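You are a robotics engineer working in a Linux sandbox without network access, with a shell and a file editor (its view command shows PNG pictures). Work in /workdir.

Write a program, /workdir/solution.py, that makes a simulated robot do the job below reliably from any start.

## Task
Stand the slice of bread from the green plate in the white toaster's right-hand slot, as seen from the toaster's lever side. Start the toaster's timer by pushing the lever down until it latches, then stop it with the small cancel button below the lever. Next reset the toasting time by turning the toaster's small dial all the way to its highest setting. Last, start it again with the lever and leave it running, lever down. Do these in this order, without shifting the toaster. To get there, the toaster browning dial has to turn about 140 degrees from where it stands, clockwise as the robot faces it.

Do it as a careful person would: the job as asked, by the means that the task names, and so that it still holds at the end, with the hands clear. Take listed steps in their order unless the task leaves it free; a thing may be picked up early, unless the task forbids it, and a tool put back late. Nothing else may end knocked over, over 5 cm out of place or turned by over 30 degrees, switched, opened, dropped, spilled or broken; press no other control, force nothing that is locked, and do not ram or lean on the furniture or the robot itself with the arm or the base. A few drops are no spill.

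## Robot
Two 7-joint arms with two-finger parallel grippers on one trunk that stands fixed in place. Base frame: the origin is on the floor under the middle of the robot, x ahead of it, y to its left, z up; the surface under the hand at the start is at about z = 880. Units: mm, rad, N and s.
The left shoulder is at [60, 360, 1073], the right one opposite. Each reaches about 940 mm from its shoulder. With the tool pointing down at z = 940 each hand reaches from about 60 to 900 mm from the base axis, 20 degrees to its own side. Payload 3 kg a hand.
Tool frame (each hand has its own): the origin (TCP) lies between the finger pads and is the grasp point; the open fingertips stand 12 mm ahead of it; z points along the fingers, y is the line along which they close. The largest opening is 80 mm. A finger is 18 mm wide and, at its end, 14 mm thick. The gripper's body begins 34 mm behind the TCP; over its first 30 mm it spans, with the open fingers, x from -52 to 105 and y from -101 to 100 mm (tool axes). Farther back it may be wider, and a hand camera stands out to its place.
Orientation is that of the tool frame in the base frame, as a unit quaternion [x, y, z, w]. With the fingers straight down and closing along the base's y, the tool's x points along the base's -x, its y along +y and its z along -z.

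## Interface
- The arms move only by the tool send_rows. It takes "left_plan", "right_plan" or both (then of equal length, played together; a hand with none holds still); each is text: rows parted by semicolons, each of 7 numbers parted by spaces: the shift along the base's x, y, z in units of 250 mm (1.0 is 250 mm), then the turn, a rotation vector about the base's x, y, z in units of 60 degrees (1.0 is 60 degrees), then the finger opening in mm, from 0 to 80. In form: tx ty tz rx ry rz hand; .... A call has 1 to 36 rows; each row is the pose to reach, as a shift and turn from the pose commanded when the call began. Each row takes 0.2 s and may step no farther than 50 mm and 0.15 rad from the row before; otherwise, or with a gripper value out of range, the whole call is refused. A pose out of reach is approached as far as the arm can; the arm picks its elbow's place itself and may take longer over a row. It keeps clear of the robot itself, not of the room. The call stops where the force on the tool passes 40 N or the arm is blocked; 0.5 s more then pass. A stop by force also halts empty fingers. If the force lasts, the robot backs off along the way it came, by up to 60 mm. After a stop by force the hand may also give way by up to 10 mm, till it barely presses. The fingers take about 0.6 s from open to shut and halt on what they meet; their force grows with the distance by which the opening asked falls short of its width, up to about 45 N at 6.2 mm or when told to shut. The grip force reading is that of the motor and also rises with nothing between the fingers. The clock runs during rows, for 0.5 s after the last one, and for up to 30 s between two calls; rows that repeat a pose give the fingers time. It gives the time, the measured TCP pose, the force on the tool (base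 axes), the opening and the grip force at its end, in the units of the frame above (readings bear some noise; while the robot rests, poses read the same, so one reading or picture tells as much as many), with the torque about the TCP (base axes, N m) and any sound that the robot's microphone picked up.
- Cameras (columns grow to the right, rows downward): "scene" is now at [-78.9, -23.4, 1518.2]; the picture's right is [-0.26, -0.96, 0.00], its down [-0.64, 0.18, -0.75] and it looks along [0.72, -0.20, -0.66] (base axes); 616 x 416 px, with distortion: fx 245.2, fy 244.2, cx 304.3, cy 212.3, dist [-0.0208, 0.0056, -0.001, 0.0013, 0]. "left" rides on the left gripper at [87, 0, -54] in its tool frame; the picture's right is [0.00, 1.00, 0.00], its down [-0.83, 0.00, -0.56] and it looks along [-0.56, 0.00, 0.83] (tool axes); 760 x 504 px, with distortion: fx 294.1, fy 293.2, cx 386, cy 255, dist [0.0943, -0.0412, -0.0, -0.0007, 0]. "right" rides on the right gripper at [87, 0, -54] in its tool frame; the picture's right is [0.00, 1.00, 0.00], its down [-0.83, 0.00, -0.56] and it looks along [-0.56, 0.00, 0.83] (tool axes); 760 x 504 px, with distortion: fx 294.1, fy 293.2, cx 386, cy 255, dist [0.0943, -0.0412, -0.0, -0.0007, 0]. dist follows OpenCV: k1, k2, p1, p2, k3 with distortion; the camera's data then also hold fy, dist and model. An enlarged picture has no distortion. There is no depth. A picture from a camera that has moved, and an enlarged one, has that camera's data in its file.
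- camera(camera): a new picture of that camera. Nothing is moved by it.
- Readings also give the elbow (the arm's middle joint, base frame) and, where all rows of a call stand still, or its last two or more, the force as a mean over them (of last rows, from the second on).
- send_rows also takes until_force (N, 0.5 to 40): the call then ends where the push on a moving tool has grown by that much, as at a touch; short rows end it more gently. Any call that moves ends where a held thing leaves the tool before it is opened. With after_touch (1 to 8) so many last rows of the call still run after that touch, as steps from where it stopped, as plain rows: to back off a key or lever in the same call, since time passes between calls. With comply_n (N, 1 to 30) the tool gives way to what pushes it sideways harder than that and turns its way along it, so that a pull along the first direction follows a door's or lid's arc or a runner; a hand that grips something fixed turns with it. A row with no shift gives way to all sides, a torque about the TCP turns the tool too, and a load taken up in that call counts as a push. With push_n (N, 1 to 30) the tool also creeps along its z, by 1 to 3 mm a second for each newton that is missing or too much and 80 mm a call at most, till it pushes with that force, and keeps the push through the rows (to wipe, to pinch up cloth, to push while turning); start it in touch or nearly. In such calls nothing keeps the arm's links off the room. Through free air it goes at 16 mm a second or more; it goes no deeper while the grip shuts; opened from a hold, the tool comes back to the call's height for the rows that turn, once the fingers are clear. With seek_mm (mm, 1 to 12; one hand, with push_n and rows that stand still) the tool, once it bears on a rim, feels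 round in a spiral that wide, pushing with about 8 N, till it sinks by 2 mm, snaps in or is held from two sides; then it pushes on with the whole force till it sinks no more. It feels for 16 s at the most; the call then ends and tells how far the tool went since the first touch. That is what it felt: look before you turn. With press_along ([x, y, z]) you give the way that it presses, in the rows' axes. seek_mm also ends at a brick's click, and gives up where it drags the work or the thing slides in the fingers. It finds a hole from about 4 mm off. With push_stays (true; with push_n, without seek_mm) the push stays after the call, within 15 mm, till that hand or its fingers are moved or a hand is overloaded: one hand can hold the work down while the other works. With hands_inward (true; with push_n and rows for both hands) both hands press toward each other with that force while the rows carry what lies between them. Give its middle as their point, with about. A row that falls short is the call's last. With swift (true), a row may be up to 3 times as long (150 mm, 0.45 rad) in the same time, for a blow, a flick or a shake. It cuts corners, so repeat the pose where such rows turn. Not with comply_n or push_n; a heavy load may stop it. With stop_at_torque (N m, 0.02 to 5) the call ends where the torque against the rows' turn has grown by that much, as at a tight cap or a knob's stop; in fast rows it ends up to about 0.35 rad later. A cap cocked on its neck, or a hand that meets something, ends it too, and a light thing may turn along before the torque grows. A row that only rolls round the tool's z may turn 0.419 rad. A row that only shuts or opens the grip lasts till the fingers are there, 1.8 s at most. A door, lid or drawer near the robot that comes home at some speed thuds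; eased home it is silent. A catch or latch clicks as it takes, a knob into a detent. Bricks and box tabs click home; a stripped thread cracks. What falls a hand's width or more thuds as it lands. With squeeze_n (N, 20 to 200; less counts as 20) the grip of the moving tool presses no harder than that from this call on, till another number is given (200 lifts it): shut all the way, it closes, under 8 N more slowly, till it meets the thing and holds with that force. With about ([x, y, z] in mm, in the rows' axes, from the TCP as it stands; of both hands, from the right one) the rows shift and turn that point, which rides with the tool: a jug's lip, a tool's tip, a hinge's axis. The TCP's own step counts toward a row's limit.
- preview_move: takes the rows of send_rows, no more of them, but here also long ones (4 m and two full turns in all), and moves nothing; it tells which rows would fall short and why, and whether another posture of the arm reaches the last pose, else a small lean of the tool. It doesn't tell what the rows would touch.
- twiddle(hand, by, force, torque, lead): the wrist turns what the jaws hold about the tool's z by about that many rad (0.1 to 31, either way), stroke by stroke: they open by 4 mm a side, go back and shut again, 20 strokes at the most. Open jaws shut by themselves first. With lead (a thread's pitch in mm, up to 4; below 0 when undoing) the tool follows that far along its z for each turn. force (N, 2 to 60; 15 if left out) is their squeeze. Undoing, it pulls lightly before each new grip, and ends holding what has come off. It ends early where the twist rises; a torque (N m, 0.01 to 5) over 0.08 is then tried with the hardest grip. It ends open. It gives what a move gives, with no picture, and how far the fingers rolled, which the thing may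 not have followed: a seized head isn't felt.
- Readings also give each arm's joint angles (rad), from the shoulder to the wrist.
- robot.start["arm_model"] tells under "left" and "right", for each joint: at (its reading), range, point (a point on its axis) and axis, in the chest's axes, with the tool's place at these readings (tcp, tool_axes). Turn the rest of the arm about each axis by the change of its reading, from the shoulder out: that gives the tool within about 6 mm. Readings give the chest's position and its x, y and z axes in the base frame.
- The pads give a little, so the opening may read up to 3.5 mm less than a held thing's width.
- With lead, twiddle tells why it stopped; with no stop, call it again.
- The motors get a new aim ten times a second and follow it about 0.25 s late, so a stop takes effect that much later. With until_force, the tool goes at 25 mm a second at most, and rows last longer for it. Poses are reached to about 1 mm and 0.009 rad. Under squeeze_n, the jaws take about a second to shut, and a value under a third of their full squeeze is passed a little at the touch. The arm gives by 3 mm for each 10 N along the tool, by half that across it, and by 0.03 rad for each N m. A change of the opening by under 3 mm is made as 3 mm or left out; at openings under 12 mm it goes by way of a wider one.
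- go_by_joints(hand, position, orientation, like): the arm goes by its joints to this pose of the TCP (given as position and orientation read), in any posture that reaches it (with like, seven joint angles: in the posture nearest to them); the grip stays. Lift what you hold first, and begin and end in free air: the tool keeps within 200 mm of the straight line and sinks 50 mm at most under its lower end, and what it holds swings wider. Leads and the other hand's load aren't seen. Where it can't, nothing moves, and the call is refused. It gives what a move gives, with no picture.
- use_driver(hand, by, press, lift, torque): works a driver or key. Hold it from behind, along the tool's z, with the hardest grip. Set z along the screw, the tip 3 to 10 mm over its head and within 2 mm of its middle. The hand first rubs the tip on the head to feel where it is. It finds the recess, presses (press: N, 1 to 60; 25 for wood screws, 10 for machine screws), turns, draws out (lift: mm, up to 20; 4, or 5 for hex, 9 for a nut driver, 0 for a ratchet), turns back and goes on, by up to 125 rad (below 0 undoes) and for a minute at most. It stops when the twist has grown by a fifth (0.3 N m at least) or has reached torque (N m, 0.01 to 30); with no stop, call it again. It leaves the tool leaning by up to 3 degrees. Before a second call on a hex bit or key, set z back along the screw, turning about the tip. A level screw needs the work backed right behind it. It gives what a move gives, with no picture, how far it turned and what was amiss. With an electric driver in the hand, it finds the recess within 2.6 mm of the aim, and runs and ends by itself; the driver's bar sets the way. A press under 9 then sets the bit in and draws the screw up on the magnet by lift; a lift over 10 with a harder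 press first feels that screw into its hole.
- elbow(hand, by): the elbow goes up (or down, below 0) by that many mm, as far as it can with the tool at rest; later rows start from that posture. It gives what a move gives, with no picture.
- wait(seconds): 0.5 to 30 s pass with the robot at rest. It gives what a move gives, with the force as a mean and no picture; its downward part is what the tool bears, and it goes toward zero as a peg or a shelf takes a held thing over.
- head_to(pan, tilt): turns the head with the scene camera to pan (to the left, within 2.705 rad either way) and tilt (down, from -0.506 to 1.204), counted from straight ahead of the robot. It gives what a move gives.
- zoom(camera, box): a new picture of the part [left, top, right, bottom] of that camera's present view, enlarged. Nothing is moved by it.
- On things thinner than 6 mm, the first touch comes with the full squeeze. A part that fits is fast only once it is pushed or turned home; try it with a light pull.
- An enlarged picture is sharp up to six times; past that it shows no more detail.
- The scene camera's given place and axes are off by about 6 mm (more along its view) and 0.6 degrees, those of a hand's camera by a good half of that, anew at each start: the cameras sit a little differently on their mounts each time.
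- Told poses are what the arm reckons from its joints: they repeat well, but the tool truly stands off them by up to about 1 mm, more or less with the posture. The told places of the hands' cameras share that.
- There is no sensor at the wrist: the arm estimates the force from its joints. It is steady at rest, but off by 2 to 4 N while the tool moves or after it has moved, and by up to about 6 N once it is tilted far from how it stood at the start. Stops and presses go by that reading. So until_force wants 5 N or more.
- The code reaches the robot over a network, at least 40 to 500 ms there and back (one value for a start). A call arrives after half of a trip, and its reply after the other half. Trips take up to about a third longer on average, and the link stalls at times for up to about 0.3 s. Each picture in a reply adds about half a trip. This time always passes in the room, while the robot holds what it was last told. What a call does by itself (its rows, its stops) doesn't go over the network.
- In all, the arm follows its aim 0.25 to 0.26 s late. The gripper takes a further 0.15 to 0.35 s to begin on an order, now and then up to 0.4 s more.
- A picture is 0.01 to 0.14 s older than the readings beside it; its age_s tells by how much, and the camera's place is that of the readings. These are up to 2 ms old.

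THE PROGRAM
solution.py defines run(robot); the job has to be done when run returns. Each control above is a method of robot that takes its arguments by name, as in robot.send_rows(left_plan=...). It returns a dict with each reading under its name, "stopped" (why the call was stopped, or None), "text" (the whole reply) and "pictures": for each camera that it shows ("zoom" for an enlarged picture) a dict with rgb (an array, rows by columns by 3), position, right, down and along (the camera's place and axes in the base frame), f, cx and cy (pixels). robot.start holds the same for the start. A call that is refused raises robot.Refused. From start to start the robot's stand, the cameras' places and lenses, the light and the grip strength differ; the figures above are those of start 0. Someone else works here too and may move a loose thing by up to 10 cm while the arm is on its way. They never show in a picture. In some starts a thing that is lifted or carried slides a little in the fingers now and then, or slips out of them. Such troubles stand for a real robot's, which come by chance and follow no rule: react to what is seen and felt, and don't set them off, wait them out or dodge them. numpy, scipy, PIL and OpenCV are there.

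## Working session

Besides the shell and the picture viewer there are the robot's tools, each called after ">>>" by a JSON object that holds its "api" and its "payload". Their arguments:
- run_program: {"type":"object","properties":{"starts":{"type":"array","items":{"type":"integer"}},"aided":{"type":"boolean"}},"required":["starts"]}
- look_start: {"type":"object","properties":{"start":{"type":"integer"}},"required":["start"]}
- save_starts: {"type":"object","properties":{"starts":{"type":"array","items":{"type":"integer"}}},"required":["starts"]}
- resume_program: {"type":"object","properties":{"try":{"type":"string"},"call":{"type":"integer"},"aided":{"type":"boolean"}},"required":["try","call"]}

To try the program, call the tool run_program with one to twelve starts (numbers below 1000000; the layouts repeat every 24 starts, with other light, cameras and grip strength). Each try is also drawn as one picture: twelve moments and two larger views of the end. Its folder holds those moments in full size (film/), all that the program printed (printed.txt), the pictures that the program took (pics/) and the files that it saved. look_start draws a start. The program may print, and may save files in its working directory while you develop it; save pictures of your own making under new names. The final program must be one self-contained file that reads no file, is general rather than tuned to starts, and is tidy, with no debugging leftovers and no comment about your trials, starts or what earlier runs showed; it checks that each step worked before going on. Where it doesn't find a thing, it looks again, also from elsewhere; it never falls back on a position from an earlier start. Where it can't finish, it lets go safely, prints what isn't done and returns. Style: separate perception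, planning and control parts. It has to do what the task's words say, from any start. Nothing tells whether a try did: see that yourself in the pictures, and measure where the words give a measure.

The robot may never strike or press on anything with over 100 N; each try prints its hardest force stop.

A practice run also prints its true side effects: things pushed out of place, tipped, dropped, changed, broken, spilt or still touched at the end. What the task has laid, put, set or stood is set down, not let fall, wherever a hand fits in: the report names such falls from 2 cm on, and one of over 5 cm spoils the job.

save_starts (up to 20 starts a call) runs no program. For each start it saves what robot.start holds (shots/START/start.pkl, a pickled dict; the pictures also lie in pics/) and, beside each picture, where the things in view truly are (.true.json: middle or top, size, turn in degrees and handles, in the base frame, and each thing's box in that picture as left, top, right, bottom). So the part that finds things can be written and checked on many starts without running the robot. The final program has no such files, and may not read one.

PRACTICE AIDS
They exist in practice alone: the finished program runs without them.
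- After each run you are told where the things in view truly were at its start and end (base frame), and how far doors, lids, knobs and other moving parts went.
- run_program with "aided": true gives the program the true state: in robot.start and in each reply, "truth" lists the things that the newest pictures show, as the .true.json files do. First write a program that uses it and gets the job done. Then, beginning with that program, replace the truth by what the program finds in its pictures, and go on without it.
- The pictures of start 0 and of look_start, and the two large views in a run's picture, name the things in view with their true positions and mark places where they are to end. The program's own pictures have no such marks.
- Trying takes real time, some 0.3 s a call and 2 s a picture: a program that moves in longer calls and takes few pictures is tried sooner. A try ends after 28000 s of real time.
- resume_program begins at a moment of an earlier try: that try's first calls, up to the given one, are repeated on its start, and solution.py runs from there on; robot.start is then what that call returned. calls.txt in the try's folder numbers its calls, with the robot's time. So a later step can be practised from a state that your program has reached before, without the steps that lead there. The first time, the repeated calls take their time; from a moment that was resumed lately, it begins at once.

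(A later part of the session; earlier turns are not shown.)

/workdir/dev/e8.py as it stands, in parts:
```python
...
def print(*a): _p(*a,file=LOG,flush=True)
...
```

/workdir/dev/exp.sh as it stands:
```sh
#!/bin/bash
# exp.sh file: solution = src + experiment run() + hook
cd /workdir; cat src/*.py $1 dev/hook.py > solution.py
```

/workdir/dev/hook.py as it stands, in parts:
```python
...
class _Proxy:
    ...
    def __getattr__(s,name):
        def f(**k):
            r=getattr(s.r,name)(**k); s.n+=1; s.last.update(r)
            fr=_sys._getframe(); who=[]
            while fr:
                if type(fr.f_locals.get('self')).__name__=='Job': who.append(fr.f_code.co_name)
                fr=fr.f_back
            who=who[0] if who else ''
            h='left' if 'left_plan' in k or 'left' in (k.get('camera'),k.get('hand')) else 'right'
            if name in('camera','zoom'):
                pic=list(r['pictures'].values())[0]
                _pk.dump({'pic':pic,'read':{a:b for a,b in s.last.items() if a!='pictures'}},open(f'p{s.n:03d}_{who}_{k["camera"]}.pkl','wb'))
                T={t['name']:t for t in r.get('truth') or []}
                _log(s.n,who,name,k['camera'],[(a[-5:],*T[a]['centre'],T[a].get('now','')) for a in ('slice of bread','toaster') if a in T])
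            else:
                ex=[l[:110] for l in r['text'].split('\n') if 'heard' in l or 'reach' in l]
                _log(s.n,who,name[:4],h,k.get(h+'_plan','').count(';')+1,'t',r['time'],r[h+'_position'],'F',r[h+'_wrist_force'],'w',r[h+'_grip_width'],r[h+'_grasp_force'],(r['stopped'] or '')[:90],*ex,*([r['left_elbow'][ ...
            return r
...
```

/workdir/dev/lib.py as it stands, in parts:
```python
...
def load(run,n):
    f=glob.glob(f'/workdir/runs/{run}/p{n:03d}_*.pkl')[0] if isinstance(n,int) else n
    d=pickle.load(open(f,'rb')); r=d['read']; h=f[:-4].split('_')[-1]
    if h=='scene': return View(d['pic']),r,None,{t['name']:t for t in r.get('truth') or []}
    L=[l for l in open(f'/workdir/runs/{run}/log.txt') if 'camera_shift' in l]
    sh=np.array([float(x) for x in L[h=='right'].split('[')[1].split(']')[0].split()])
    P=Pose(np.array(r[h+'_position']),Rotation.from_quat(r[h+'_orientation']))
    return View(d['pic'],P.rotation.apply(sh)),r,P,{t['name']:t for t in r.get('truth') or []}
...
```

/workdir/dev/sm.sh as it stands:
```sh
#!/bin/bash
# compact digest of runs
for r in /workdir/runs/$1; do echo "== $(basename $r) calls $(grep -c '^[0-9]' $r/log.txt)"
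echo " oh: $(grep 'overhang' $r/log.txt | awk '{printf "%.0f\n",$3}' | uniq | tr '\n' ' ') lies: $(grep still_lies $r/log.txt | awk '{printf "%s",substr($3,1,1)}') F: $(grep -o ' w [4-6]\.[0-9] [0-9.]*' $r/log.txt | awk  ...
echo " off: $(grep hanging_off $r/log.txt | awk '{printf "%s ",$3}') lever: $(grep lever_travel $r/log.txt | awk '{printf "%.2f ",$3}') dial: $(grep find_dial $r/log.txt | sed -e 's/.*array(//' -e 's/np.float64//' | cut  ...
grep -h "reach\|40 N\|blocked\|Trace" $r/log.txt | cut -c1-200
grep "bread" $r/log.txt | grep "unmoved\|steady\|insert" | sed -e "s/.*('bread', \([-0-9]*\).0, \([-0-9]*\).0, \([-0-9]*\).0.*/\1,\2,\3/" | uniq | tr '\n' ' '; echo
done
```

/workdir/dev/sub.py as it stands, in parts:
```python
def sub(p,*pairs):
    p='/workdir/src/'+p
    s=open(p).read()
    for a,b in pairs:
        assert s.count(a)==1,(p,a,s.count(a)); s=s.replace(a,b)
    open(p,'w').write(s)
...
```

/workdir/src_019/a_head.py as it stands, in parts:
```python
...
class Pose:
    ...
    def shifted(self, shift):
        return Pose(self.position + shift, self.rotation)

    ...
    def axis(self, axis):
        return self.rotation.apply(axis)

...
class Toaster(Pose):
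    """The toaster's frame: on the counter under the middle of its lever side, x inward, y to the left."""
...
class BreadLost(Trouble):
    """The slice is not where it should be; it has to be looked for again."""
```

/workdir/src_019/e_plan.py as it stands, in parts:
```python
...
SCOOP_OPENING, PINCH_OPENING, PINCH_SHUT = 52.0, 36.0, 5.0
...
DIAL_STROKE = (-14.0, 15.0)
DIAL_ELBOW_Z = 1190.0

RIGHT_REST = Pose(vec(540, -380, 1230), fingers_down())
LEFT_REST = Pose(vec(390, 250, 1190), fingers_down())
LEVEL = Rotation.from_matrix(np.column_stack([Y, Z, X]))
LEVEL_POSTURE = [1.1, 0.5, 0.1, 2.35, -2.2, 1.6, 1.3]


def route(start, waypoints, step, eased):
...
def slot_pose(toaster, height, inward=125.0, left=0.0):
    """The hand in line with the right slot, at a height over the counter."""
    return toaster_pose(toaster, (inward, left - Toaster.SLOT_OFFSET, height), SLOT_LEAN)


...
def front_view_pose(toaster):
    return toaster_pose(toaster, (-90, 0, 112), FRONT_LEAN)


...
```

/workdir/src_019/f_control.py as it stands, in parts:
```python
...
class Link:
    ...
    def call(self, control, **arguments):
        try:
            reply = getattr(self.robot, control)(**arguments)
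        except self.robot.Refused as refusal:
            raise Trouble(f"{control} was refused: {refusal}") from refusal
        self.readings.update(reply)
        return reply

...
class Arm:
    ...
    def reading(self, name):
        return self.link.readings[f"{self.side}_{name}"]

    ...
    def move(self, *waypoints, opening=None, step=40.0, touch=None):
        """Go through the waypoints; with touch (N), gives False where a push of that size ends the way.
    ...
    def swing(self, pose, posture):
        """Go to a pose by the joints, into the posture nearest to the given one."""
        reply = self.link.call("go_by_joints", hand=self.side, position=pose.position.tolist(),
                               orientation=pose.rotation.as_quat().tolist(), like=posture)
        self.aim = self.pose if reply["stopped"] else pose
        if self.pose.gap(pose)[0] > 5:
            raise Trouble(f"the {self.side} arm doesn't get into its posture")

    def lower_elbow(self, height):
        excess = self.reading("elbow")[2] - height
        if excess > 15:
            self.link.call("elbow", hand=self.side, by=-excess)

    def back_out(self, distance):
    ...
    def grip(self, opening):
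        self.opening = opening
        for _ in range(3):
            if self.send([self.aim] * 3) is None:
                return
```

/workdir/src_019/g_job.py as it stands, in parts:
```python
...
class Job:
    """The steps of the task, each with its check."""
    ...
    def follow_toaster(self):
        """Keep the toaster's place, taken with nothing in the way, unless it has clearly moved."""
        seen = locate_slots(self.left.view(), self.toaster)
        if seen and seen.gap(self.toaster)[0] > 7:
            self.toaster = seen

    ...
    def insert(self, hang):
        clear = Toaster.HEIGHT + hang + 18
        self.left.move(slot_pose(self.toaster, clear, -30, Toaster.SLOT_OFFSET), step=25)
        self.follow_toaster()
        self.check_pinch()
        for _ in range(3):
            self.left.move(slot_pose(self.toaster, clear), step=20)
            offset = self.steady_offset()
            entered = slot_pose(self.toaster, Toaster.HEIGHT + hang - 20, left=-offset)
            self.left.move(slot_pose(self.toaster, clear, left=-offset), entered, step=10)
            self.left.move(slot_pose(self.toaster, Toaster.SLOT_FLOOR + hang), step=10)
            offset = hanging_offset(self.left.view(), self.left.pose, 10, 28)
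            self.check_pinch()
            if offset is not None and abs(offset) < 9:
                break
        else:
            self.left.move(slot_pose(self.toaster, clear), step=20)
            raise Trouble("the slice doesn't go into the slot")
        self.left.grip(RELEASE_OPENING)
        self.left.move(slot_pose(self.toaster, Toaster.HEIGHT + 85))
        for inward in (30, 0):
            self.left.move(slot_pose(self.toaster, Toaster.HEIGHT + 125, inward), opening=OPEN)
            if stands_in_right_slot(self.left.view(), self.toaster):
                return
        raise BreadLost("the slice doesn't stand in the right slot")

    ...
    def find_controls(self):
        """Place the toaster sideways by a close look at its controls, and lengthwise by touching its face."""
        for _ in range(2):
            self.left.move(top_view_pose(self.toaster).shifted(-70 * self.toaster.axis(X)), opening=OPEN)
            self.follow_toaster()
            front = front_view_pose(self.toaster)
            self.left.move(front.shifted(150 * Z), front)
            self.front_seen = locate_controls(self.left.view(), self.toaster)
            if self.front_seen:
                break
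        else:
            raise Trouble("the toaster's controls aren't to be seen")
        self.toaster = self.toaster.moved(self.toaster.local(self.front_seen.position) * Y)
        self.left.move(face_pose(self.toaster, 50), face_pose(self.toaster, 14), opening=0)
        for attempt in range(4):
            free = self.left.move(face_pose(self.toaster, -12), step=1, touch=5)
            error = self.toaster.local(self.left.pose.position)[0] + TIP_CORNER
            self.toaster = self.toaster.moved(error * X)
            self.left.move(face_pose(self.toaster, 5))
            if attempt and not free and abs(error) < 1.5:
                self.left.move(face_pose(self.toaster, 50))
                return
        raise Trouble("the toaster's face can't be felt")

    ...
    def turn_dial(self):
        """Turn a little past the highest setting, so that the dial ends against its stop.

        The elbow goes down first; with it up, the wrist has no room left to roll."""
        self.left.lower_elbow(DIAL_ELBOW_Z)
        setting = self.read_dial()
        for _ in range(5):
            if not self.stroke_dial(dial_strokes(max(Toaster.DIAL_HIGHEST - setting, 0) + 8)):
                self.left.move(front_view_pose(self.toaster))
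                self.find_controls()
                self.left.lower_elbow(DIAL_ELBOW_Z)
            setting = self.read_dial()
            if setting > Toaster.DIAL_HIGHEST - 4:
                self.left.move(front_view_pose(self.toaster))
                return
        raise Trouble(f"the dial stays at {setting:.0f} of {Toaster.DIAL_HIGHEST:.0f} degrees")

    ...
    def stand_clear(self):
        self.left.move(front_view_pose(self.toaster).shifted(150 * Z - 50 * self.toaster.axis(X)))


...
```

View /workdir/runs/019_start100/film.png

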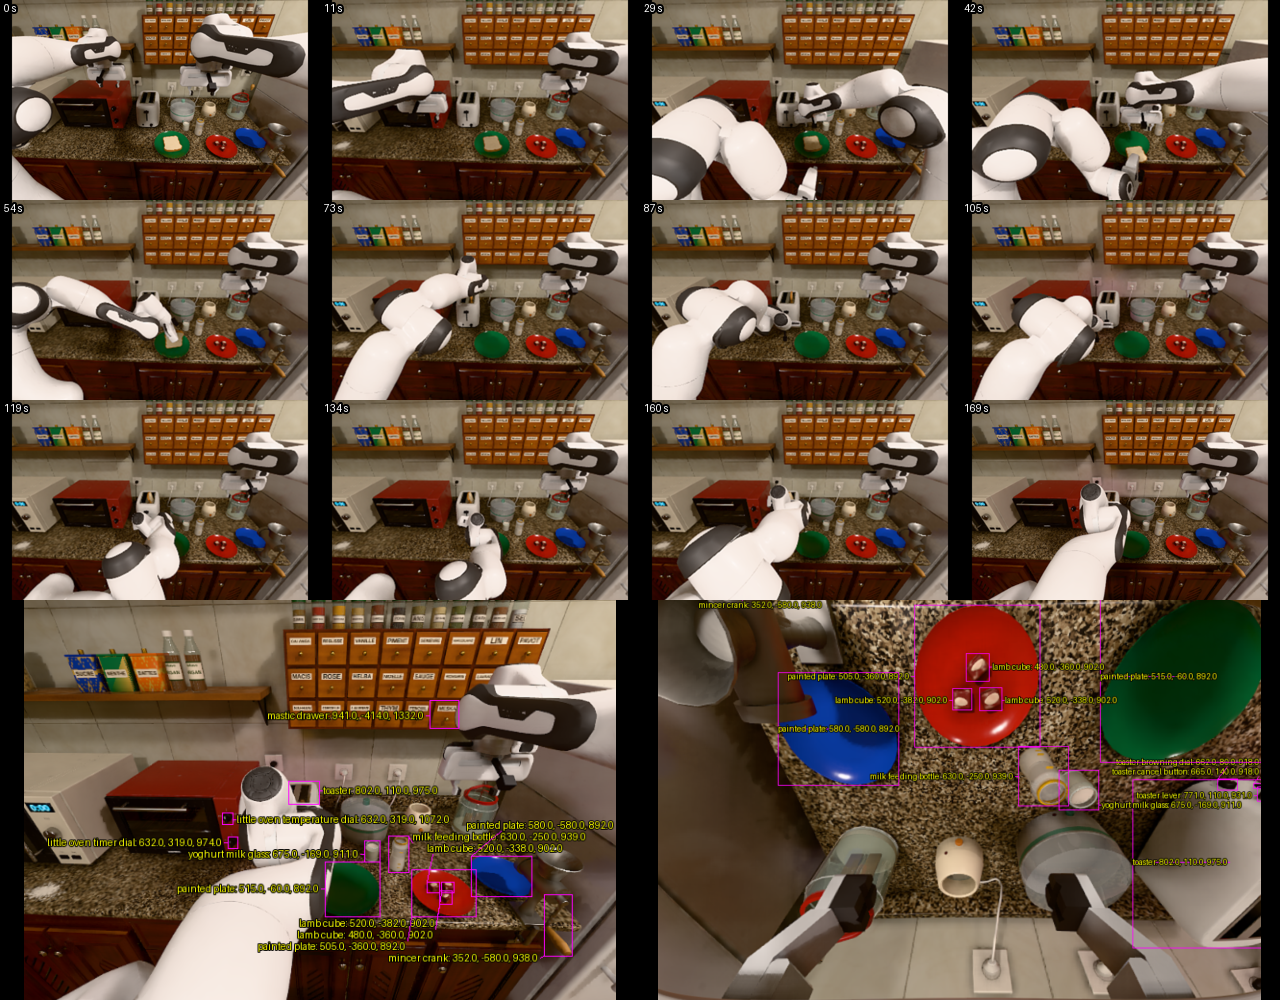

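```bash
cd /workdir/dev && python - <<'E'
from sub import *
sub('e_plan.py',('DIAL_ELBOW_Z = 1190.0\n','LOW_ELBOW_Z = 1200.0\n'),
 ('LEVEL_POSTURE = [1.1, 0.5, 0.1, 2.35, -2.2, 1.6, 1.3]\n','LEVEL_POSTURE = [1.1, 0.5, 0.1, 2.35, -2.2, 1.6, 1.3]\nELBOW_OUT_POSTURE = [-0.7, 0.4, 1.4, 1.7, -0.6, 1.3, 0.8]\n'))
sub('f_control.py',('''    def lower_elbow(self, height):
        excess = self.reading("elbow")[2] - height
        if excess > 15:
            self.link.call("elbow", hand=self.side, by=-excess)
''','''    def lower_elbow(self, height, outward_posture):
        """Bring the elbow down on the side that the posture has it on; needs free air round the hand."""
        if self.reading("elbow")[2] > height + 60:
            self.swing(self.aim, outward_posture)
            self.link.call("elbow", hand=self.side, by=height - self.reading("elbow")[2])
'''))
sub('g_job.py',('''        """Place the toaster sideways by a close look at its controls, and lengthwise by touching its face."""
''','''        """Place the toaster sideways by a close look at its controls, and lengthwise by touching its face.

        The elbow goes out and down first; with it up, the wrist has no room left to roll at the dial."""
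'''),
('''            self.follow_toaster()
            front = front_view_pose(self.toaster)
''','''            self.follow_toaster()
            self.left.lower_elbow(LOW_ELBOW_Z, ELBOW_OUT_POSTURE)
            front = front_view_pose(self.toaster)
'''),
('''        """Turn a little past the highest setting, so that the dial ends against its stop.

        The elbow goes down first; with it up, the wrist has no room left to roll."""
        self.left.lower_elbow(DIAL_ELBOW_Z)
''','''        """Turn a little past the highest setting, so that the dial ends against its stop."""
'''),
('''                self.left.lower_elbow(DIAL_ELBOW_Z)
''',''),
('''        self.left.move(front_view_pose(self.toaster).shifted(150 * Z - 50 * self.toaster.axis(X)))
''','''        self.left.move(front_view_pose(self.toaster).shifted(150 * Z - 50 * self.toaster.axis(X)), LEFT_REST)
'''))
s=open('/workdir/dev/hook.py').read()
s=s.replace("if 'dial' in who else []","if 'dial' in who else [np.array(r['left_elbow']).round(),r['left_joint angles']] if who in('find_controls','cancel','stand_clear','start_toaster') else []")
open('/workdir/dev/hook.py','w').write(s)
E
cd .. && ./mk.sh
```

```text
1230 solution.py
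```

>>> {"api": "run_program", "payload": {"starts": [108,109,110,112]}}

```text
start 108: the program ran to its end; ended at 205 s after 106 calls; force stops 0; side effects: none; picture: runs/020_start108/film.png
truly, at the start (base frame, mm): slice of bread middle [516.0, -109.0, 898.0]; toaster lever middle [771.0, 60.0, 1006.0], slid to -0.0 (shut 0.0, open 76.0); toaster cancel button middle [665.0, 90.0, 918.0], slid to -0.0 (shut 0.0, open 2.0); toaster browning dial middle [662.0, 30.0, 918.0], turned to 100.0 degrees (shut 0.0, open 250.0); little oven temperature dial middle [633.0, 269.0, 1072.0], turned to -0.0 degrees (shut 0.0, open 270.0); milk feeding bottle middle [630.0, -300.0, 939.0], turned -90.0 degrees; little oven timer dial middle [633.0, 269.0, 974.0], turned to 0.0 degrees (shut 0.0, open 270.0); painted plate middle [515.0, -110.0, 892.0], turned 90.0 degrees; lamb cube middle [520.0, -388.0, 902.0], turned 110.0 degrees; yoghurt milk glass middle [675.0, -219.0, 911.0], turned 90.0 degrees; lamb cube middle [480.0, -410.0, 902.0], turned 130.0 degrees; painted plate middle [505.0, -410.0, 892.0], turned 90.0 degrees; lamb cube middle [520.0, -432.0, 902.0], turned 90.0 degrees; yoghurt maker cover middle [840.0, -210.0, 994.0], turned -90.0 degrees; yoghurt maker button middle [741.0, -210.0, 896.0], slid to -0.0 (shut 0.0, open 3.0); little oven door middle [647.0, 489.0, 1023.0], turned to -0.0 degrees (shut 0.0, open 88.0)
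truly, at the end (base frame, mm): toaster lever middle [771.0, 60.0, 931.0], slid to 75.4 (shut 0.0, open 76.0); toaster cancel button middle [665.0, 90.0, 918.0], slid to -0.0 (shut 0.0, open 2.0); toaster browning dial middle [661.0, 30.0, 918.0], turned to 250.0 degrees (shut 0.0, open 250.0); little oven temperature dial middle [633.0, 269.0, 1072.0], turned to -0.0 degrees (shut 0.0, open 270.0); milk feeding bottle middle [630.0, -300.0, 939.0], turned -90.0 degrees; little oven timer dial middle [633.0, 269.0, 974.0], turned to 0.0 degrees (shut 0.0, open 270.0); lamb cube middle [520.0, -388.0, 902.0], turned 110.0 degrees; lamb cube middle [520.0, -432.0, 902.0], turned 90.0 degrees; lamb cube middle [480.0, -410.0, 902.0], turned 130.0 degrees; painted plate middle [505.0, -410.0, 892.0], turned 90.0 degrees; yoghurt milk glass middle [675.0, -219.0, 911.0], turned 90.0 degrees; little oven door middle [647.0, 489.0, 1023.0], turned to -0.0 degrees (shut 0.0, open 88.0); fennel drawer middle [941.0, -364.0, 1332.0], slid to -0.0 (shut 0.0, open 105.0); yoghurt maker cover middle [840.0, -210.0, 994.0], turned -90.0 degrees; mastic drawer middle [941.0, -464.0, 1332.0], slid to -0.0 (shut 0.0, open 105.0); yoghurt maker button middle [741.0, -210.0, 896.0], slid to -0.0 (shut 0.0, open 3.0)
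truly, parts that move: toaster lever slides from 0 (shut) to 76 (open) mm: -0 at the start, -0 to 75.6 on the way, 75.4 at the end; toaster cancel button slides from 0 (shut) to 2 (open) mm: -0 at the start, -0 to 1.5 on the way, -0 at the end; toaster browning dial turns from 0 (shut) to 250 (open) degrees: 100 at the start, 99.9 to 250 on the way, 250 at the end; little oven temperature dial turns from 0 (shut) to 270 (open) degrees: -0 at the start, -0 to -0 on the way, -0 at the end; little oven timer dial turns from 0 (shut) to 270 (open) degrees: 0 at the start, 0 to 0 on the way, 0 at the end; yoghurt maker button slides from 0 (shut) to 3 (open) mm: -0 at the start, -0 to -0 on the way, -0 at the end; little oven door turns from 0 (shut) to 88 (open) degrees: -0 at the start, -0 to -0 on the way, -0 at the end; mincer crank turns from 0 (shut) to 360 (open) degrees: -0 at the start, -0 to -0 on the way, -0 at the end
Done: the slice is in the right slot and the toaster runs at its highest setting.

start 109: the program ran to its end; ended at 191 s after 104 calls; force stops 0; side effects: none; picture: runs/020_start109/film.png
truly, at the start (base frame, mm): slice of bread middle [516.0, -59.0, 898.0]; toaster lever middle [771.0, 110.0, 1006.0], slid to -0.0 (shut 0.0, open 76.0); toaster cancel button middle [665.0, 140.0, 918.0], slid to -0.0 (shut 0.0, open 2.0); toaster browning dial middle [661.0, 80.0, 918.0], turned to 100.0 degrees (shut 0.0, open 250.0); little oven temperature dial middle [632.0, 319.0, 1072.0], turned to -0.0 degrees (shut 0.0, open 270.0); little oven timer dial middle [632.0, 319.0, 974.0], turned to 0.0 degrees (shut 0.0, open 270.0); milk feeding bottle middle [630.0, -250.0, 939.0], turned -90.0 degrees; little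 oven door middle [647.0, 539.0, 1023.0], turned to -0.0 degrees (shut 0.0, open 88.0); painted plate middle [515.0, -60.0, 892.0], turned 90.0 degrees; lamb cube middle [520.0, -338.0, 902.0], turned 110.0 degrees; lamb cube middle [480.0, -360.0, 902.0], turned 130.0 degrees; toaster middle [802.0, 110.0, 975.0], turned -90.0 degrees; yoghurt milk glass middle [675.0, -169.0, 911.0], turned 90.0 degrees
truly, at the end (base frame, mm): toaster lever middle [771.0, 111.0, 931.0], slid to 75.4 (shut 0.0, open 76.0); toaster cancel button middle [665.0, 141.0, 918.0], slid to -0.0 (shut 0.0, open 2.0); toaster browning dial middle [661.0, 81.0, 918.0], turned to 250.0 degrees (shut 0.0, open 250.0); little oven temperature dial middle [632.0, 319.0, 1072.0], turned to -0.0 degrees (shut 0.0, open 270.0); lamb cube middle [520.0, -382.0, 902.0], turned 90.0 degrees; lamb cube middle [520.0, -338.0, 902.0], turned 110.0 degrees; little oven timer dial middle [632.0, 319.0, 974.0], turned to 0.0 degrees (shut 0.0, open 270.0); lamb cube middle [480.0, -360.0, 902.0], turned 130.0 degrees; milk feeding bottle middle [630.0, -250.0, 939.0], turned -90.0 degrees; painted plate middle [505.0, -360.0, 892.0], turned 90.0 degrees; painted plate middle [580.0, -580.0, 892.0], turned 90.0 degrees; mincer crank middle [352.0, -580.0, 938.0], turned to -0.0 degrees (shut 0.0, open 360.0); yoghurt milk glass middle [675.0, -169.0, 911.0], turned 90.0 degrees; mastic drawer middle [941.0, -414.0, 1332.0], slid to -0.0 (shut 0.0, open 105.0); churn crank middle [850.0, -640.0, 1131.0], turned to -0.0 degrees (shut 0.0, open 360.0); fennel drawer middle [941.0, -314.0, 1332.0], slid to -0.0 (shut 0.0, open 105.0)
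truly, parts that move: toaster lever slides from 0 (shut) to 76 (open) mm: -0 at the start, -0 to 75.6 on the way, 75.4 at the end; toaster cancel button slides from 0 (shut) to 2 (open) mm: -0 at the start, -0 to 2 on the way, -0 at the end; toaster browning dial turns from 0 (shut) to 250 (open) degrees: 100 at the start, 100 to 250 on the way, 250 at the end; little oven temperature dial turns from 0 (shut) to 270 (open) degrees: -0 at the start, -0 to -0 on the way, -0 at the end; little oven timer dial turns from 0 (shut) to 270 (open) degrees: 0 at the start, 0 to 0 on the way, 0 at the end; little oven door turns from 0 (shut) to 88 (open) degrees: -0 at the start, -0 to -0 on the way, -0 at the end; mincer crank turns from 0 (shut) to 360 (open) degrees: -0 at the start, -0 to -0 on the way, -0 at the end; churn crank turns from 0 (shut) to 360 (open) degrees: -0 at the start, -0 to -0 on the way, -0 at the end
Done: the slice is in the right slot and the toaster runs at its highest setting.

start 110: the program ran to its end; ended at 170 s after 104 calls; force stops 0; side effects: none; picture: runs/020_start110/film.png
truly, at the start (base frame, mm): slice of bread middle [516.0, -109.0, 898.0]; toaster lever middle [771.0, 60.0, 1006.0], slid to -0.0 (shut 0.0, open 76.0); toaster cancel button middle [665.0, 90.0, 918.0], slid to -0.0 (shut 0.0, open 2.0); toaster browning dial middle [662.0, 30.0, 918.0], turned to 100.0 degrees (shut 0.0, open 250.0); little oven temperature dial middle [633.0, 269.0, 1072.0], turned to -0.0 degrees (shut 0.0, open 270.0); little oven timer dial middle [633.0, 269.0, 974.0], turned to 0.0 degrees (shut 0.0, open 270.0); milk feeding bottle middle [630.0, -300.0, 939.0], turned -90.0 degrees; painted plate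 middle [515.0, -110.0, 892.0], turned 90.0 degrees; bay drawer middle [941.0, -164.0, 1332.0], slid to -0.0 (shut 0.0, open 105.0); yoghurt milk glass middle [675.0, -219.0, 911.0], turned 90.0 degrees; clove drawer middle [941.0, -64.0, 1332.0], slid to -0.0 (shut 0.0, open 105.0); yoghurt maker cover middle [840.0, -210.0, 994.0], turned -90.0 degrees; little oven door middle [647.0, 489.0, 1023.0], turned to -0.0 degrees (shut 0.0, open 88.0); rosebud drawer middle [941.0, -64.0, 1432.0], slid to 0.0 (shut 0.0, open 105.0); yoghurt maker button middle [741.0, -210.0, 896.0], slid to -0.0 (shut 0.0, open 3.0); saffron drawer middle [941.0, 36.0, 1332.0], slid to -0.0 (shut 0.0, open 105.0)
truly, at the end (base frame, mm): slice of bread middle [792.0, 36.0, 979.0]; toaster lever middle [771.0, 60.0, 931.0], slid to 75.4 (shut 0.0, open 76.0); toaster cancel button middle [665.0, 91.0, 918.0], slid to -0.0 (shut 0.0, open 2.0); toaster browning dial middle [661.0, 31.0, 918.0], turned to 250.0 degrees (shut 0.0, open 250.0); little oven temperature dial middle [633.0, 269.0, 1072.0], turned to -0.0 degrees (shut 0.0, open 270.0); milk feeding bottle middle [630.0, -300.0, 939.0], turned -90.0 degrees; little oven timer dial middle [633.0, 269.0, 974.0], turned to 0.0 degrees (shut 0.0, open 270.0); lamb cube middle [520.0, -388.0, 902.0], turned 110.0 degrees; lamb cube middle [520.0, -432.0, 902.0], turned 90.0 degrees; lamb cube middle [480.0, -410.0, 902.0], turned 130.0 degrees; painted plate middle [505.0, -410.0, 892.0], turned 90.0 degrees; yoghurt milk glass middle [675.0, -219.0, 911.0], turned 90.0 degrees; little oven door middle [647.0, 489.0, 1023.0], turned to -0.0 degrees (shut 0.0, open 88.0); fennel drawer middle [941.0, -364.0, 1332.0], slid to -0.0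 (shut 0.0, open 105.0); yoghurt maker cover middle [840.0, -210.0, 994.0], turned -90.0 degrees; mastic drawer middle [941.0, -464.0, 1332.0], slid to -0.0 (shut 0.0, open 105.0)
truly, parts that move: toaster lever slides from 0 (shut) to 76 (open) mm: -0 at the start, -0 to 75.8 on the way, 75.4 at the end; toaster cancel button slides from 0 (shut) to 2 (open) mm: -0 at the start, -0 to 2 on the way, -0 at the end; toaster browning dial turns from 0 (shut) to 250 (open) degrees: 100 at the start, 99.9 to 250 on the way, 250 at the end; little oven temperature dial turns from 0 (shut) to 270 (open) degrees: -0 at the start, -0 to -0 on the way, -0 at the end; little oven timer dial turns from 0 (shut) to 270 (open) degrees: 0 at the start, 0 to 0 on the way, 0 at the end; bay drawer slides from 0 (shut) to 105 (open) mm: -0 at the start, -0 to -0 on the way, -0 at the end; clove drawer slides from 0 (shut) to 105 (open) mm: -0 at the start, -0 to -0 on the way, -0 at the end; little oven door turns from 0 (shut) to 88 (open) degrees: -0 at the start, -0 to -0 on the way, -0 at the end
Done: the slice is in the right slot and the toaster runs at its highest setting.

start 112: the program ran to its end; ended at 183 s after 106 calls; force stops 0; side effects: none; picture: runs/020_start112/film.png
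truly, at the start (base frame, mm): slice of bread middle [516.0, -109.0, 898.0]; toaster lever middle [771.0, 60.0, 1006.0], slid to -0.0 (shut 0.0, open 76.0); toaster cancel button middle [665.0, 90.0, 918.0], slid to -0.0 (shut 0.0, open 2.0); toaster browning dial middle [662.0, 30.0, 918.0], turned to 100.0 degrees (shut 0.0, open 250.0); little oven temperature dial middle [633.0, 269.0, 1072.0], turned to -0.0 degrees (shut 0.0, open 270.0); little oven timer dial middle [633.0, 269.0, 974.0], turned to 0.0 degrees (shut 0.0, open 270.0); milk feeding bottle middle [630.0, -300.0, 939.0], turned -90.0 degrees; little oven door middle [647.0, 489.0, 1023.0], turned to -0.0 degrees (shut 0.0, open 88.0); painted plate middle [515.0, -110.0, 892.0], turned 90.0 degrees; lamb cube middle [520.0, -388.0, 902.0], turned 110.0 degrees; yoghurt milk glass middle [675.0, -219.0, 911.0], turned 90.0 degrees; lamb cube middle [480.0, -410.0, 902.0], turned 130.0 degrees; lamb cube middle [520.0, -432.0, 902.0], turned 90.0 degrees; painted plate middle [505.0, -410.0, 892.0], turned 90.0 degrees; saffron drawer middle [941.0, 36.0, 1332.0], slid to -0.0 (shut 0.0, open 105.0); yoghurt maker cover middle [840.0, -210.0, 994.0], turned -90.0 degrees
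truly, at the end (base frame, mm): toaster lever middle [771.0, 60.0, 931.0], slid to 75.4 (shut 0.0, open 76.0); toaster cancel button middle [665.0, 91.0, 918.0], slid to -0.0 (shut 0.0, open 2.0); toaster browning dial middle [661.0, 31.0, 918.0], turned to 250.0 degrees (shut 0.0, open 250.0); little oven temperature dial middle [633.0, 269.0, 1072.0], turned to -0.0 degrees (shut 0.0, open 270.0); milk feeding bottle middle [630.0, -300.0, 939.0], turned -90.0 degrees; little oven timer dial middle [633.0, 269.0, 974.0], turned to 0.0 degrees (shut 0.0, open 270.0); lamb cube middle [520.0, -388.0, 902.0], turned 110.0 degrees; lamb cube middle [520.0, -432.0, 902.0], turned 90.0 degrees; lamb cube middle [480.0, -410.0, 902.0], turned 130.0 degrees; painted plate middle [505.0, -410.0, 892.0], turned 90.0 degrees; yoghurt milk glass middle [675.0, -219.0, 911.0], turned 90.0 degrees; little oven door middle [647.0, 489.0, 1023.0], turned to -0.0 degrees (shut 0.0, open 88.0); fennel drawer middle [941.0, -364.0, 1332.0], slid to -0.0 (shut 0.0, open 105.0); yoghurt maker cover middle [840.0, -210.0, 994.0], turned -90.0 degrees; mastic drawer middle [941.0, -464.0, 1332.0], slid to -0.0 (shut 0.0, open 105.0); painted plate middle [580.0, -630.0, 892.0], turned 90.0 degrees
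truly, parts that move: toaster lever slides from 0 (shut) to 76 (open) mm: -0 at the start, -0 to 75.9 on the way, 75.4 at the end; toaster cancel button slides from 0 (shut) to 2 (open) mm: -0 at the start, -0 to 2 on the way, -0 at the end; toaster browning dial turns from 0 (shut) to 250 (open) degrees: 100 at the start, 100 to 250 on the way, 250 at the end; little oven temperature dial turns from 0 (shut) to 270 (open) degrees: -0 at the start, -0 to -0 on the way, -0 at the end; little oven timer dial turns from 0 (shut) to 270 (open) degrees: 0 at the start, 0 to 0 on the way, 0 at the end; little oven door turns from 0 (shut) to 88 (open) degrees: -0 at the start, -0 to -0 on the way, -0 at the end; saffron drawer slides from 0 (shut) to 105 (open) mm: -0 at the start, -0 to -0 on the way, -0 at the end; clove drawer slides from 0 (shut) to 105 (open) mm: -0 at the start, -0 to -0 on the way, -0 at the end
Done: the slice is in the right slot and the toaster runs at its highest setting.
```

```bash
cd /workdir && dev/sm.sh '020*'; grep -h "find_controls\|stand_clear\|cancel\|start_toaster" runs/020_start109/log.txt | sed -e 's/stopped in row.*asked; the c*//' | cut -c1-230; grep "stroke_dial" runs/020_start109/log.txt | head -5 | cut -c1-200
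```

```text
== 020_start108 calls 106
 oh: -53 28  lies: TTT F: 3.4 3.4 2.5 2.9 2.3 2.4 2.7 2.5  pads: 
 off: -1.5 0.5 -1.5 -1.0 0.5  lever: 1.03 0.07 1.03  dial: [656.9,  30.8, 916.8]), (100.923 [656.9,  31.1, 916.7]), (250.234  heard: pop, click click click  slots: [665.3  60.5] -0.1;[665.   60.2] -0.4;[664.4  61. ] -0.7;

== 020_start109 calls 104
 oh: -56 30  lies: TTT F: 3.4 3.2 2.5 2.5 2.2 3.0 2.8 2.5  pads: 
 off: -1.0 -1.0 -3.5  lever: 1.01 0.05 1.01  dial: [657.1,  81.3, 916.9]), (100.423 [657.1,  81.4, 917.1]), (249.964  heard: pop, click click click  slots: [667.5 111.8] 0.0;[670. 111.] -0.5;[668.8 111.2] -0.5;

== 020_start110 calls 104
 oh: -53 30  lies: TTT F: 4.2 3.9 2.3 2.6 2.0 2.7 2.2 3.0  pads: 
 off: -3.0 -1.5 -2.0  lever: 1.01 0.04 1.01  dial: [657.2,  30.9, 918.2]), (100.515 [657.2,  31.3, 917.9]), (249.889  heard: pop, click click click  slots: [666.5  61.2] 0.1;[669.6  59.9] 0.2;[668.   61.9] -0.1;

== 020_start112 calls 106
 oh: -53 29  lies: TTT F: 3.9 3.2 2.5 2.5 2.2 2.0 2.6 2.2  pads: 
 off: 1.0 -4.5 0.0 0.0 -3.0  lever: 1.01 0.04 1.01  dial: [656.9,  30.6, 918.3]), (101.617 [656.9,  30.8, 918.2]), (250.340  heard: pop, click click click  slots: [665.8  61. ] 0.1;[666.8  61.3] -0.2;[667.2  62. ] -0.6;

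43 find_controls send left 4 t 87.1 [617.2, 111.9, 1225.5] F [-1.4, 1.0, 0.8] w 80.0 0.2  [ 179.  395. 1375.] [-1.009, 0.319, 1.648, 1.719, -0.496, 1.251, 0.716]
45 find_controls go_b left 1 t 89.6 [617.8, 112.5, 1224.9] F [-0.4, 1.2, 0.4] w 80.0 0.0  [ 176.  391. 1377.] [-1.012, 0.298, 1.635, 1.721, -0.471, 1.243, 0.702]
46 find_controls elbo left 1 t 91.8 [617.9, 111.2, 1224.8] F [-0.6, 0.4, 0.7] w 80.0 0.1  [ 341.  465. 1202.] [-0.593, 1.29, 2.122, 1.634, -1.477, 1.969, 1.096]
47 find_controls send left 12 t 95.0 [577.7, 112.1, 992.1] F [-0.1, 1.2, 2.0] w 80.0 0.1  [ 304.  572. 1123.] [-0.972, 1.447, 1.705, 2.417, -2.152, 1.485, 1.491]
48 find_controls camera left []
49 find_controls send left 5 t 97.2 [639.3, 112.4, 924.0] F [-1.5, 1.0, 0.9] w 0.0 29.8  [ 321.  551. 1116.] [-0.888, 1.417, 1.51, 2.231, -2.257, 1.306, 1.496]
50 find_controls send left 26 t 101.7 [654.2, 112.1, 924.3] F [-1.8, 1.1, 0.8] w 0.0 29.7  [ 325.  546. 1112.] [-0.869, 1.431, 1.508, 2.185, -2.262, 1.293, 1.471]
51 find_controls send left 1 t 102.6 [649.7, 113.1, 924.3] F [-0.2, 0.8, 0.9] w 0.0 30.1  [ 323.  549. 1113.] [-0.88, 1.426, 1.506, 2.204, -2.272, 1.293, 1.485]
52 find_controls send left 17 t 105.1 [654.1, 112.3, 923.9] F [-0.4, 1.7, 1.1] w 0.0 30.5  [ 325.  547. 1113.] [-0.869, 1.426, 1.503, 2.187, -2.271, 1.286, 1.48]
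53 find_controls send left 1 t 106.0 [649.5, 113.7, 924.0] F [0.4, 1.4, 1.2] w 0.0 30.3  [ 323.  549. 1114.] [-0.878, 1.422, 1.506, 2.201, -2.26, 1.293, 1.482]
54 find_controls send left 2 t 107.2 [603.5, 112.5, 924.0] F [-0.3, 0.7, 0.6] w 0.0 30.0  [ 312.  561. 1123.] [-0.932, 1.4, 1.524, 2.34, -2.258, 1.342, 1.553]
55 start_toaster send left 8 t 109.6 [648.0, 110.0, 1082.7] F [-0.8, 1.0, 1.3] w 0.0 30.4  [ 314.  543. 1167.] [-0.883, 1.332, 1.81, 2.147, -1.979, 1.435, 1.332]
56 start_toaster send left 21 t 114.6 [647.9, 109.9, 982.3] F [-1.0, 0.8, 3.4] w 0.0 30.7  [ 320.  548. 1135.] [-0.887, 1.388, 1.62, 2.203, -2.152, 1.344, 1.431]
57 start_toaster send left 1 t 115.6 [634.6, 110.3, 996.2] F [-0.1, 0.9, 0.6] w 0.0 30.1  [ 315.  552. 1143.] [-0.908, 1.368, 1.656, 2.241, -2.119, 1.367, 1.44]
58 start_toaster send left 2 t 116.7 [598.3, 110.5, 996.1] F [0.2, 1.1, 1.1] w 0.0 30.7  [ 305.  563. 1147.] [-0.953, 1.363, 1.684, 2.347, -2.11, 1.403, 1.492]
61 cancel send left 5 t 120.4 [644.9, 162.6, 919.0] F [-1.1, 1.1, 1.7] w 30.4 0.1  [ 294.  584. 1115.] [-1.019, 1.419, 1.496, 2.278, -2.274, 1.236, 1.443]
62 cancel send left 8 t 122.8 [651.1, 161.7, 919.6] F [-4.7, 1.0, 1.8] w 30.4 0.1  heard: pop, click [ 296.  581. 1114.] [-1.009, 1.419, 1.492, 2.257, -2.272, 1.227, 1.433]
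63 cancel send left 2 t 124.0 [604.3, 162.2, 919.3] F [0.0, 1.1, 1.3] w 30.4 0.0  [ 280.  596. 1122.] [-1.079, 1.398, 1.51, 2.405, -2.281, 1.274, 1.504]
98 start_toaster send left 6 t 177.8 [647.9, 111.0, 1083.5] F [-0.1, 0.9, 2.4] w 0.0 29.5  [ 304.  542. 1191.] [-0.908, 1.243, 1.784, 2.142, -1.92, 1.356, 1.354]
99 start_toaster send left 21 t 182.8 [647.7, 111.0, 982.4] F [-1.1, 0.2, 2.7] w 0.0 29.6  [ 315.  545. 1158.] [-0.892, 1.307, 1.597, 2.197, -2.107, 1.279, 1.463]
100 start_toaster send left 1 t 183.7 [634.7, 111.4, 996.1] F [0.5, 0.1, 2.0] w 0.0 29.6  [ 309.  550. 1166.] [-0.916, 1.288, 1.634, 2.234, -2.073, 1.299, 1.47]
101 start_toaster send left 2 t 184.9 [599.1, 111.1, 996.2] F [0.1, 0.1, 2.4] w 0.0 29.2  [ 299.  560. 1171.] [-0.963, 1.281, 1.667, 2.339, -2.066, 1.335, 1.522]
104 stand_clear send left 15 t 190.6 [389.4, 250.3, 1189.6] F [-0.1, -0.4, 0.2] w 79.8 0.1  [ 210.  628. 1185.] [-1.25, 1.401, 2.372, 2.286, -0.853, 2.004, 1.272]
69 stroke_dial send left 9 t 132.0 [651.6, 81.5, 919.8] F [-1.1, 1.3, 0.8] w 34.0 0.0  1099.0 [1.119, 1.576] -0.19
70 stroke_dial send left 3 t 133.9 [651.7, 81.2, 920.2] F [-1.1, 1.1, 0.9] w 23.4 19.3  1100.0 [1.119, 1.576] -0.18
71 stroke_dial send left 4 t 135.5 [651.7, 80.3, 920.2] F [-1.5, -0.9, 1.7] w 23.6 19.3  1159.2 [1.426, 1.422] -0.18
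72 stroke_dial send left 3 t 137.3 [651.7, 80.3, 920.2] F [-0.9, 0.7, 1.2] w 34.4 0.1  1159.2 [1.433, 1.431] -0.11
73 stroke_dial send left 4 t 138.8 [651.9, 81.7, 920.7] F [-0.2, 0.1, 1.1] w 34.4 0.2  1099.8 [1.117, 1.576] -0.1
```

View /workdir/runs/020_start109/film.png

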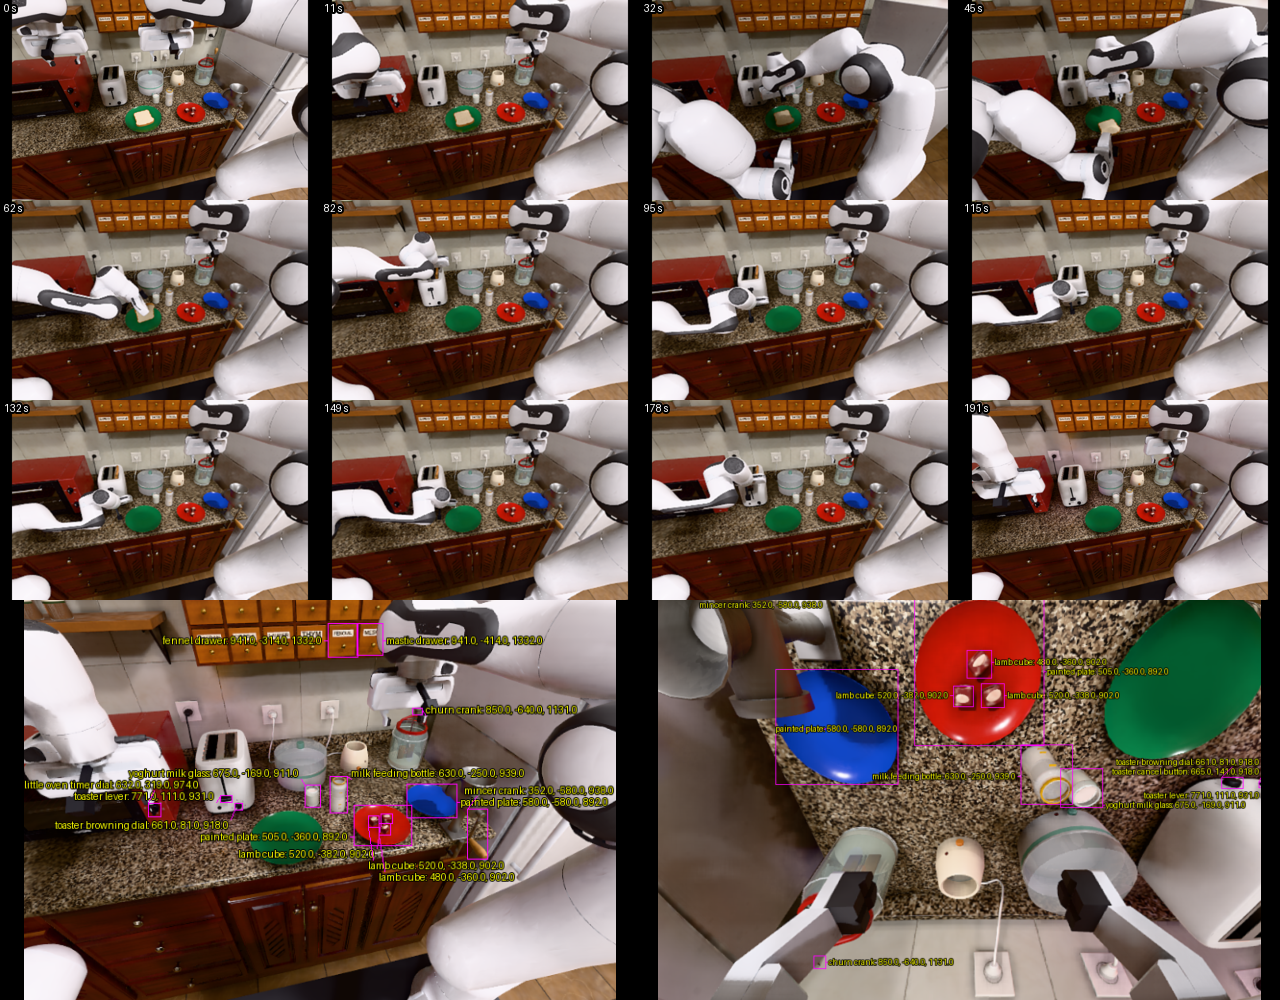

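```bash
cd /workdir && sed -i 's/LOW_ELBOW_Z = 1200.0/LOW_ELBOW_Z = 1220.0/' src/e_plan.py && cp -r src src_020 && cat > dev/e9.py <<'E'

# experiment: lose the slice once, at a place that depends on the layout; stop after loading
_ins=Job.insert; _cnt=[0]
def _insert(self,hang):
    _cnt[0]+=1
    if _cnt[0]==1:
        x,y=self.toaster.position[:2]
        clear = Toaster.HEIGHT + hang + 18
        if y>85:
            self.left.move(slot_pose(self.toaster, clear, -30, Toaster.SLOT_OFFSET), step=25)
        elif x>690:
            self.left.move(slot_pose(self.toaster, clear, -30, Toaster.SLOT_OFFSET), step=25)
            raise BreadLost('put back')
        self.left.grip(20); self.left.grip(PINCH_SHUT)
    return _ins(self,hang)
Job.insert=_insert
def _stop(self): raise SystemError('end of experiment')
Job.start_toaster=_stop
E
dev/exp.sh dev/e9.py; for i in $(seq 0 23); do python - <<E
import json
T={t['name']:t for c in ['scene','left','right'] for t in json.load(open(f'shots/$i/pics/000_{c}.true.json'))['things']}
print($i,T['toaster lever']['centre'][:2],end='; ')
E
done
```

```text
0 [821.0, 60.0]; 1 [771.0, 110.0]; 2 [771.0, 60.0]; 3 [821.0, 60.0]; 4 [771.0, 110.0]; 5 [771.0, 60.0]; 6 [821.0, 60.0]; 7 [771.0, 110.0]; 8 [771.0, 60.0]; 9 [771.0, 110.0]; 10 [771.0, 60.0]; 11 [771.0, 110.0]; 12 [771.0, 60.0]; 13 [771.0, 110.0]; 14 [771.0, 60.0]; 15 [771.0, 110.0]; 16 [771.0, 60.0]; 17 [771.0, 60.0]; 18 [771.0, 60.0]; 19 [771.0, 60.0]; 20 [771.0, 60.0]; 21 [771.0, 60.0]; 22 [771.0, 60.0]; 23 [771.0, 60.0]; 
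```

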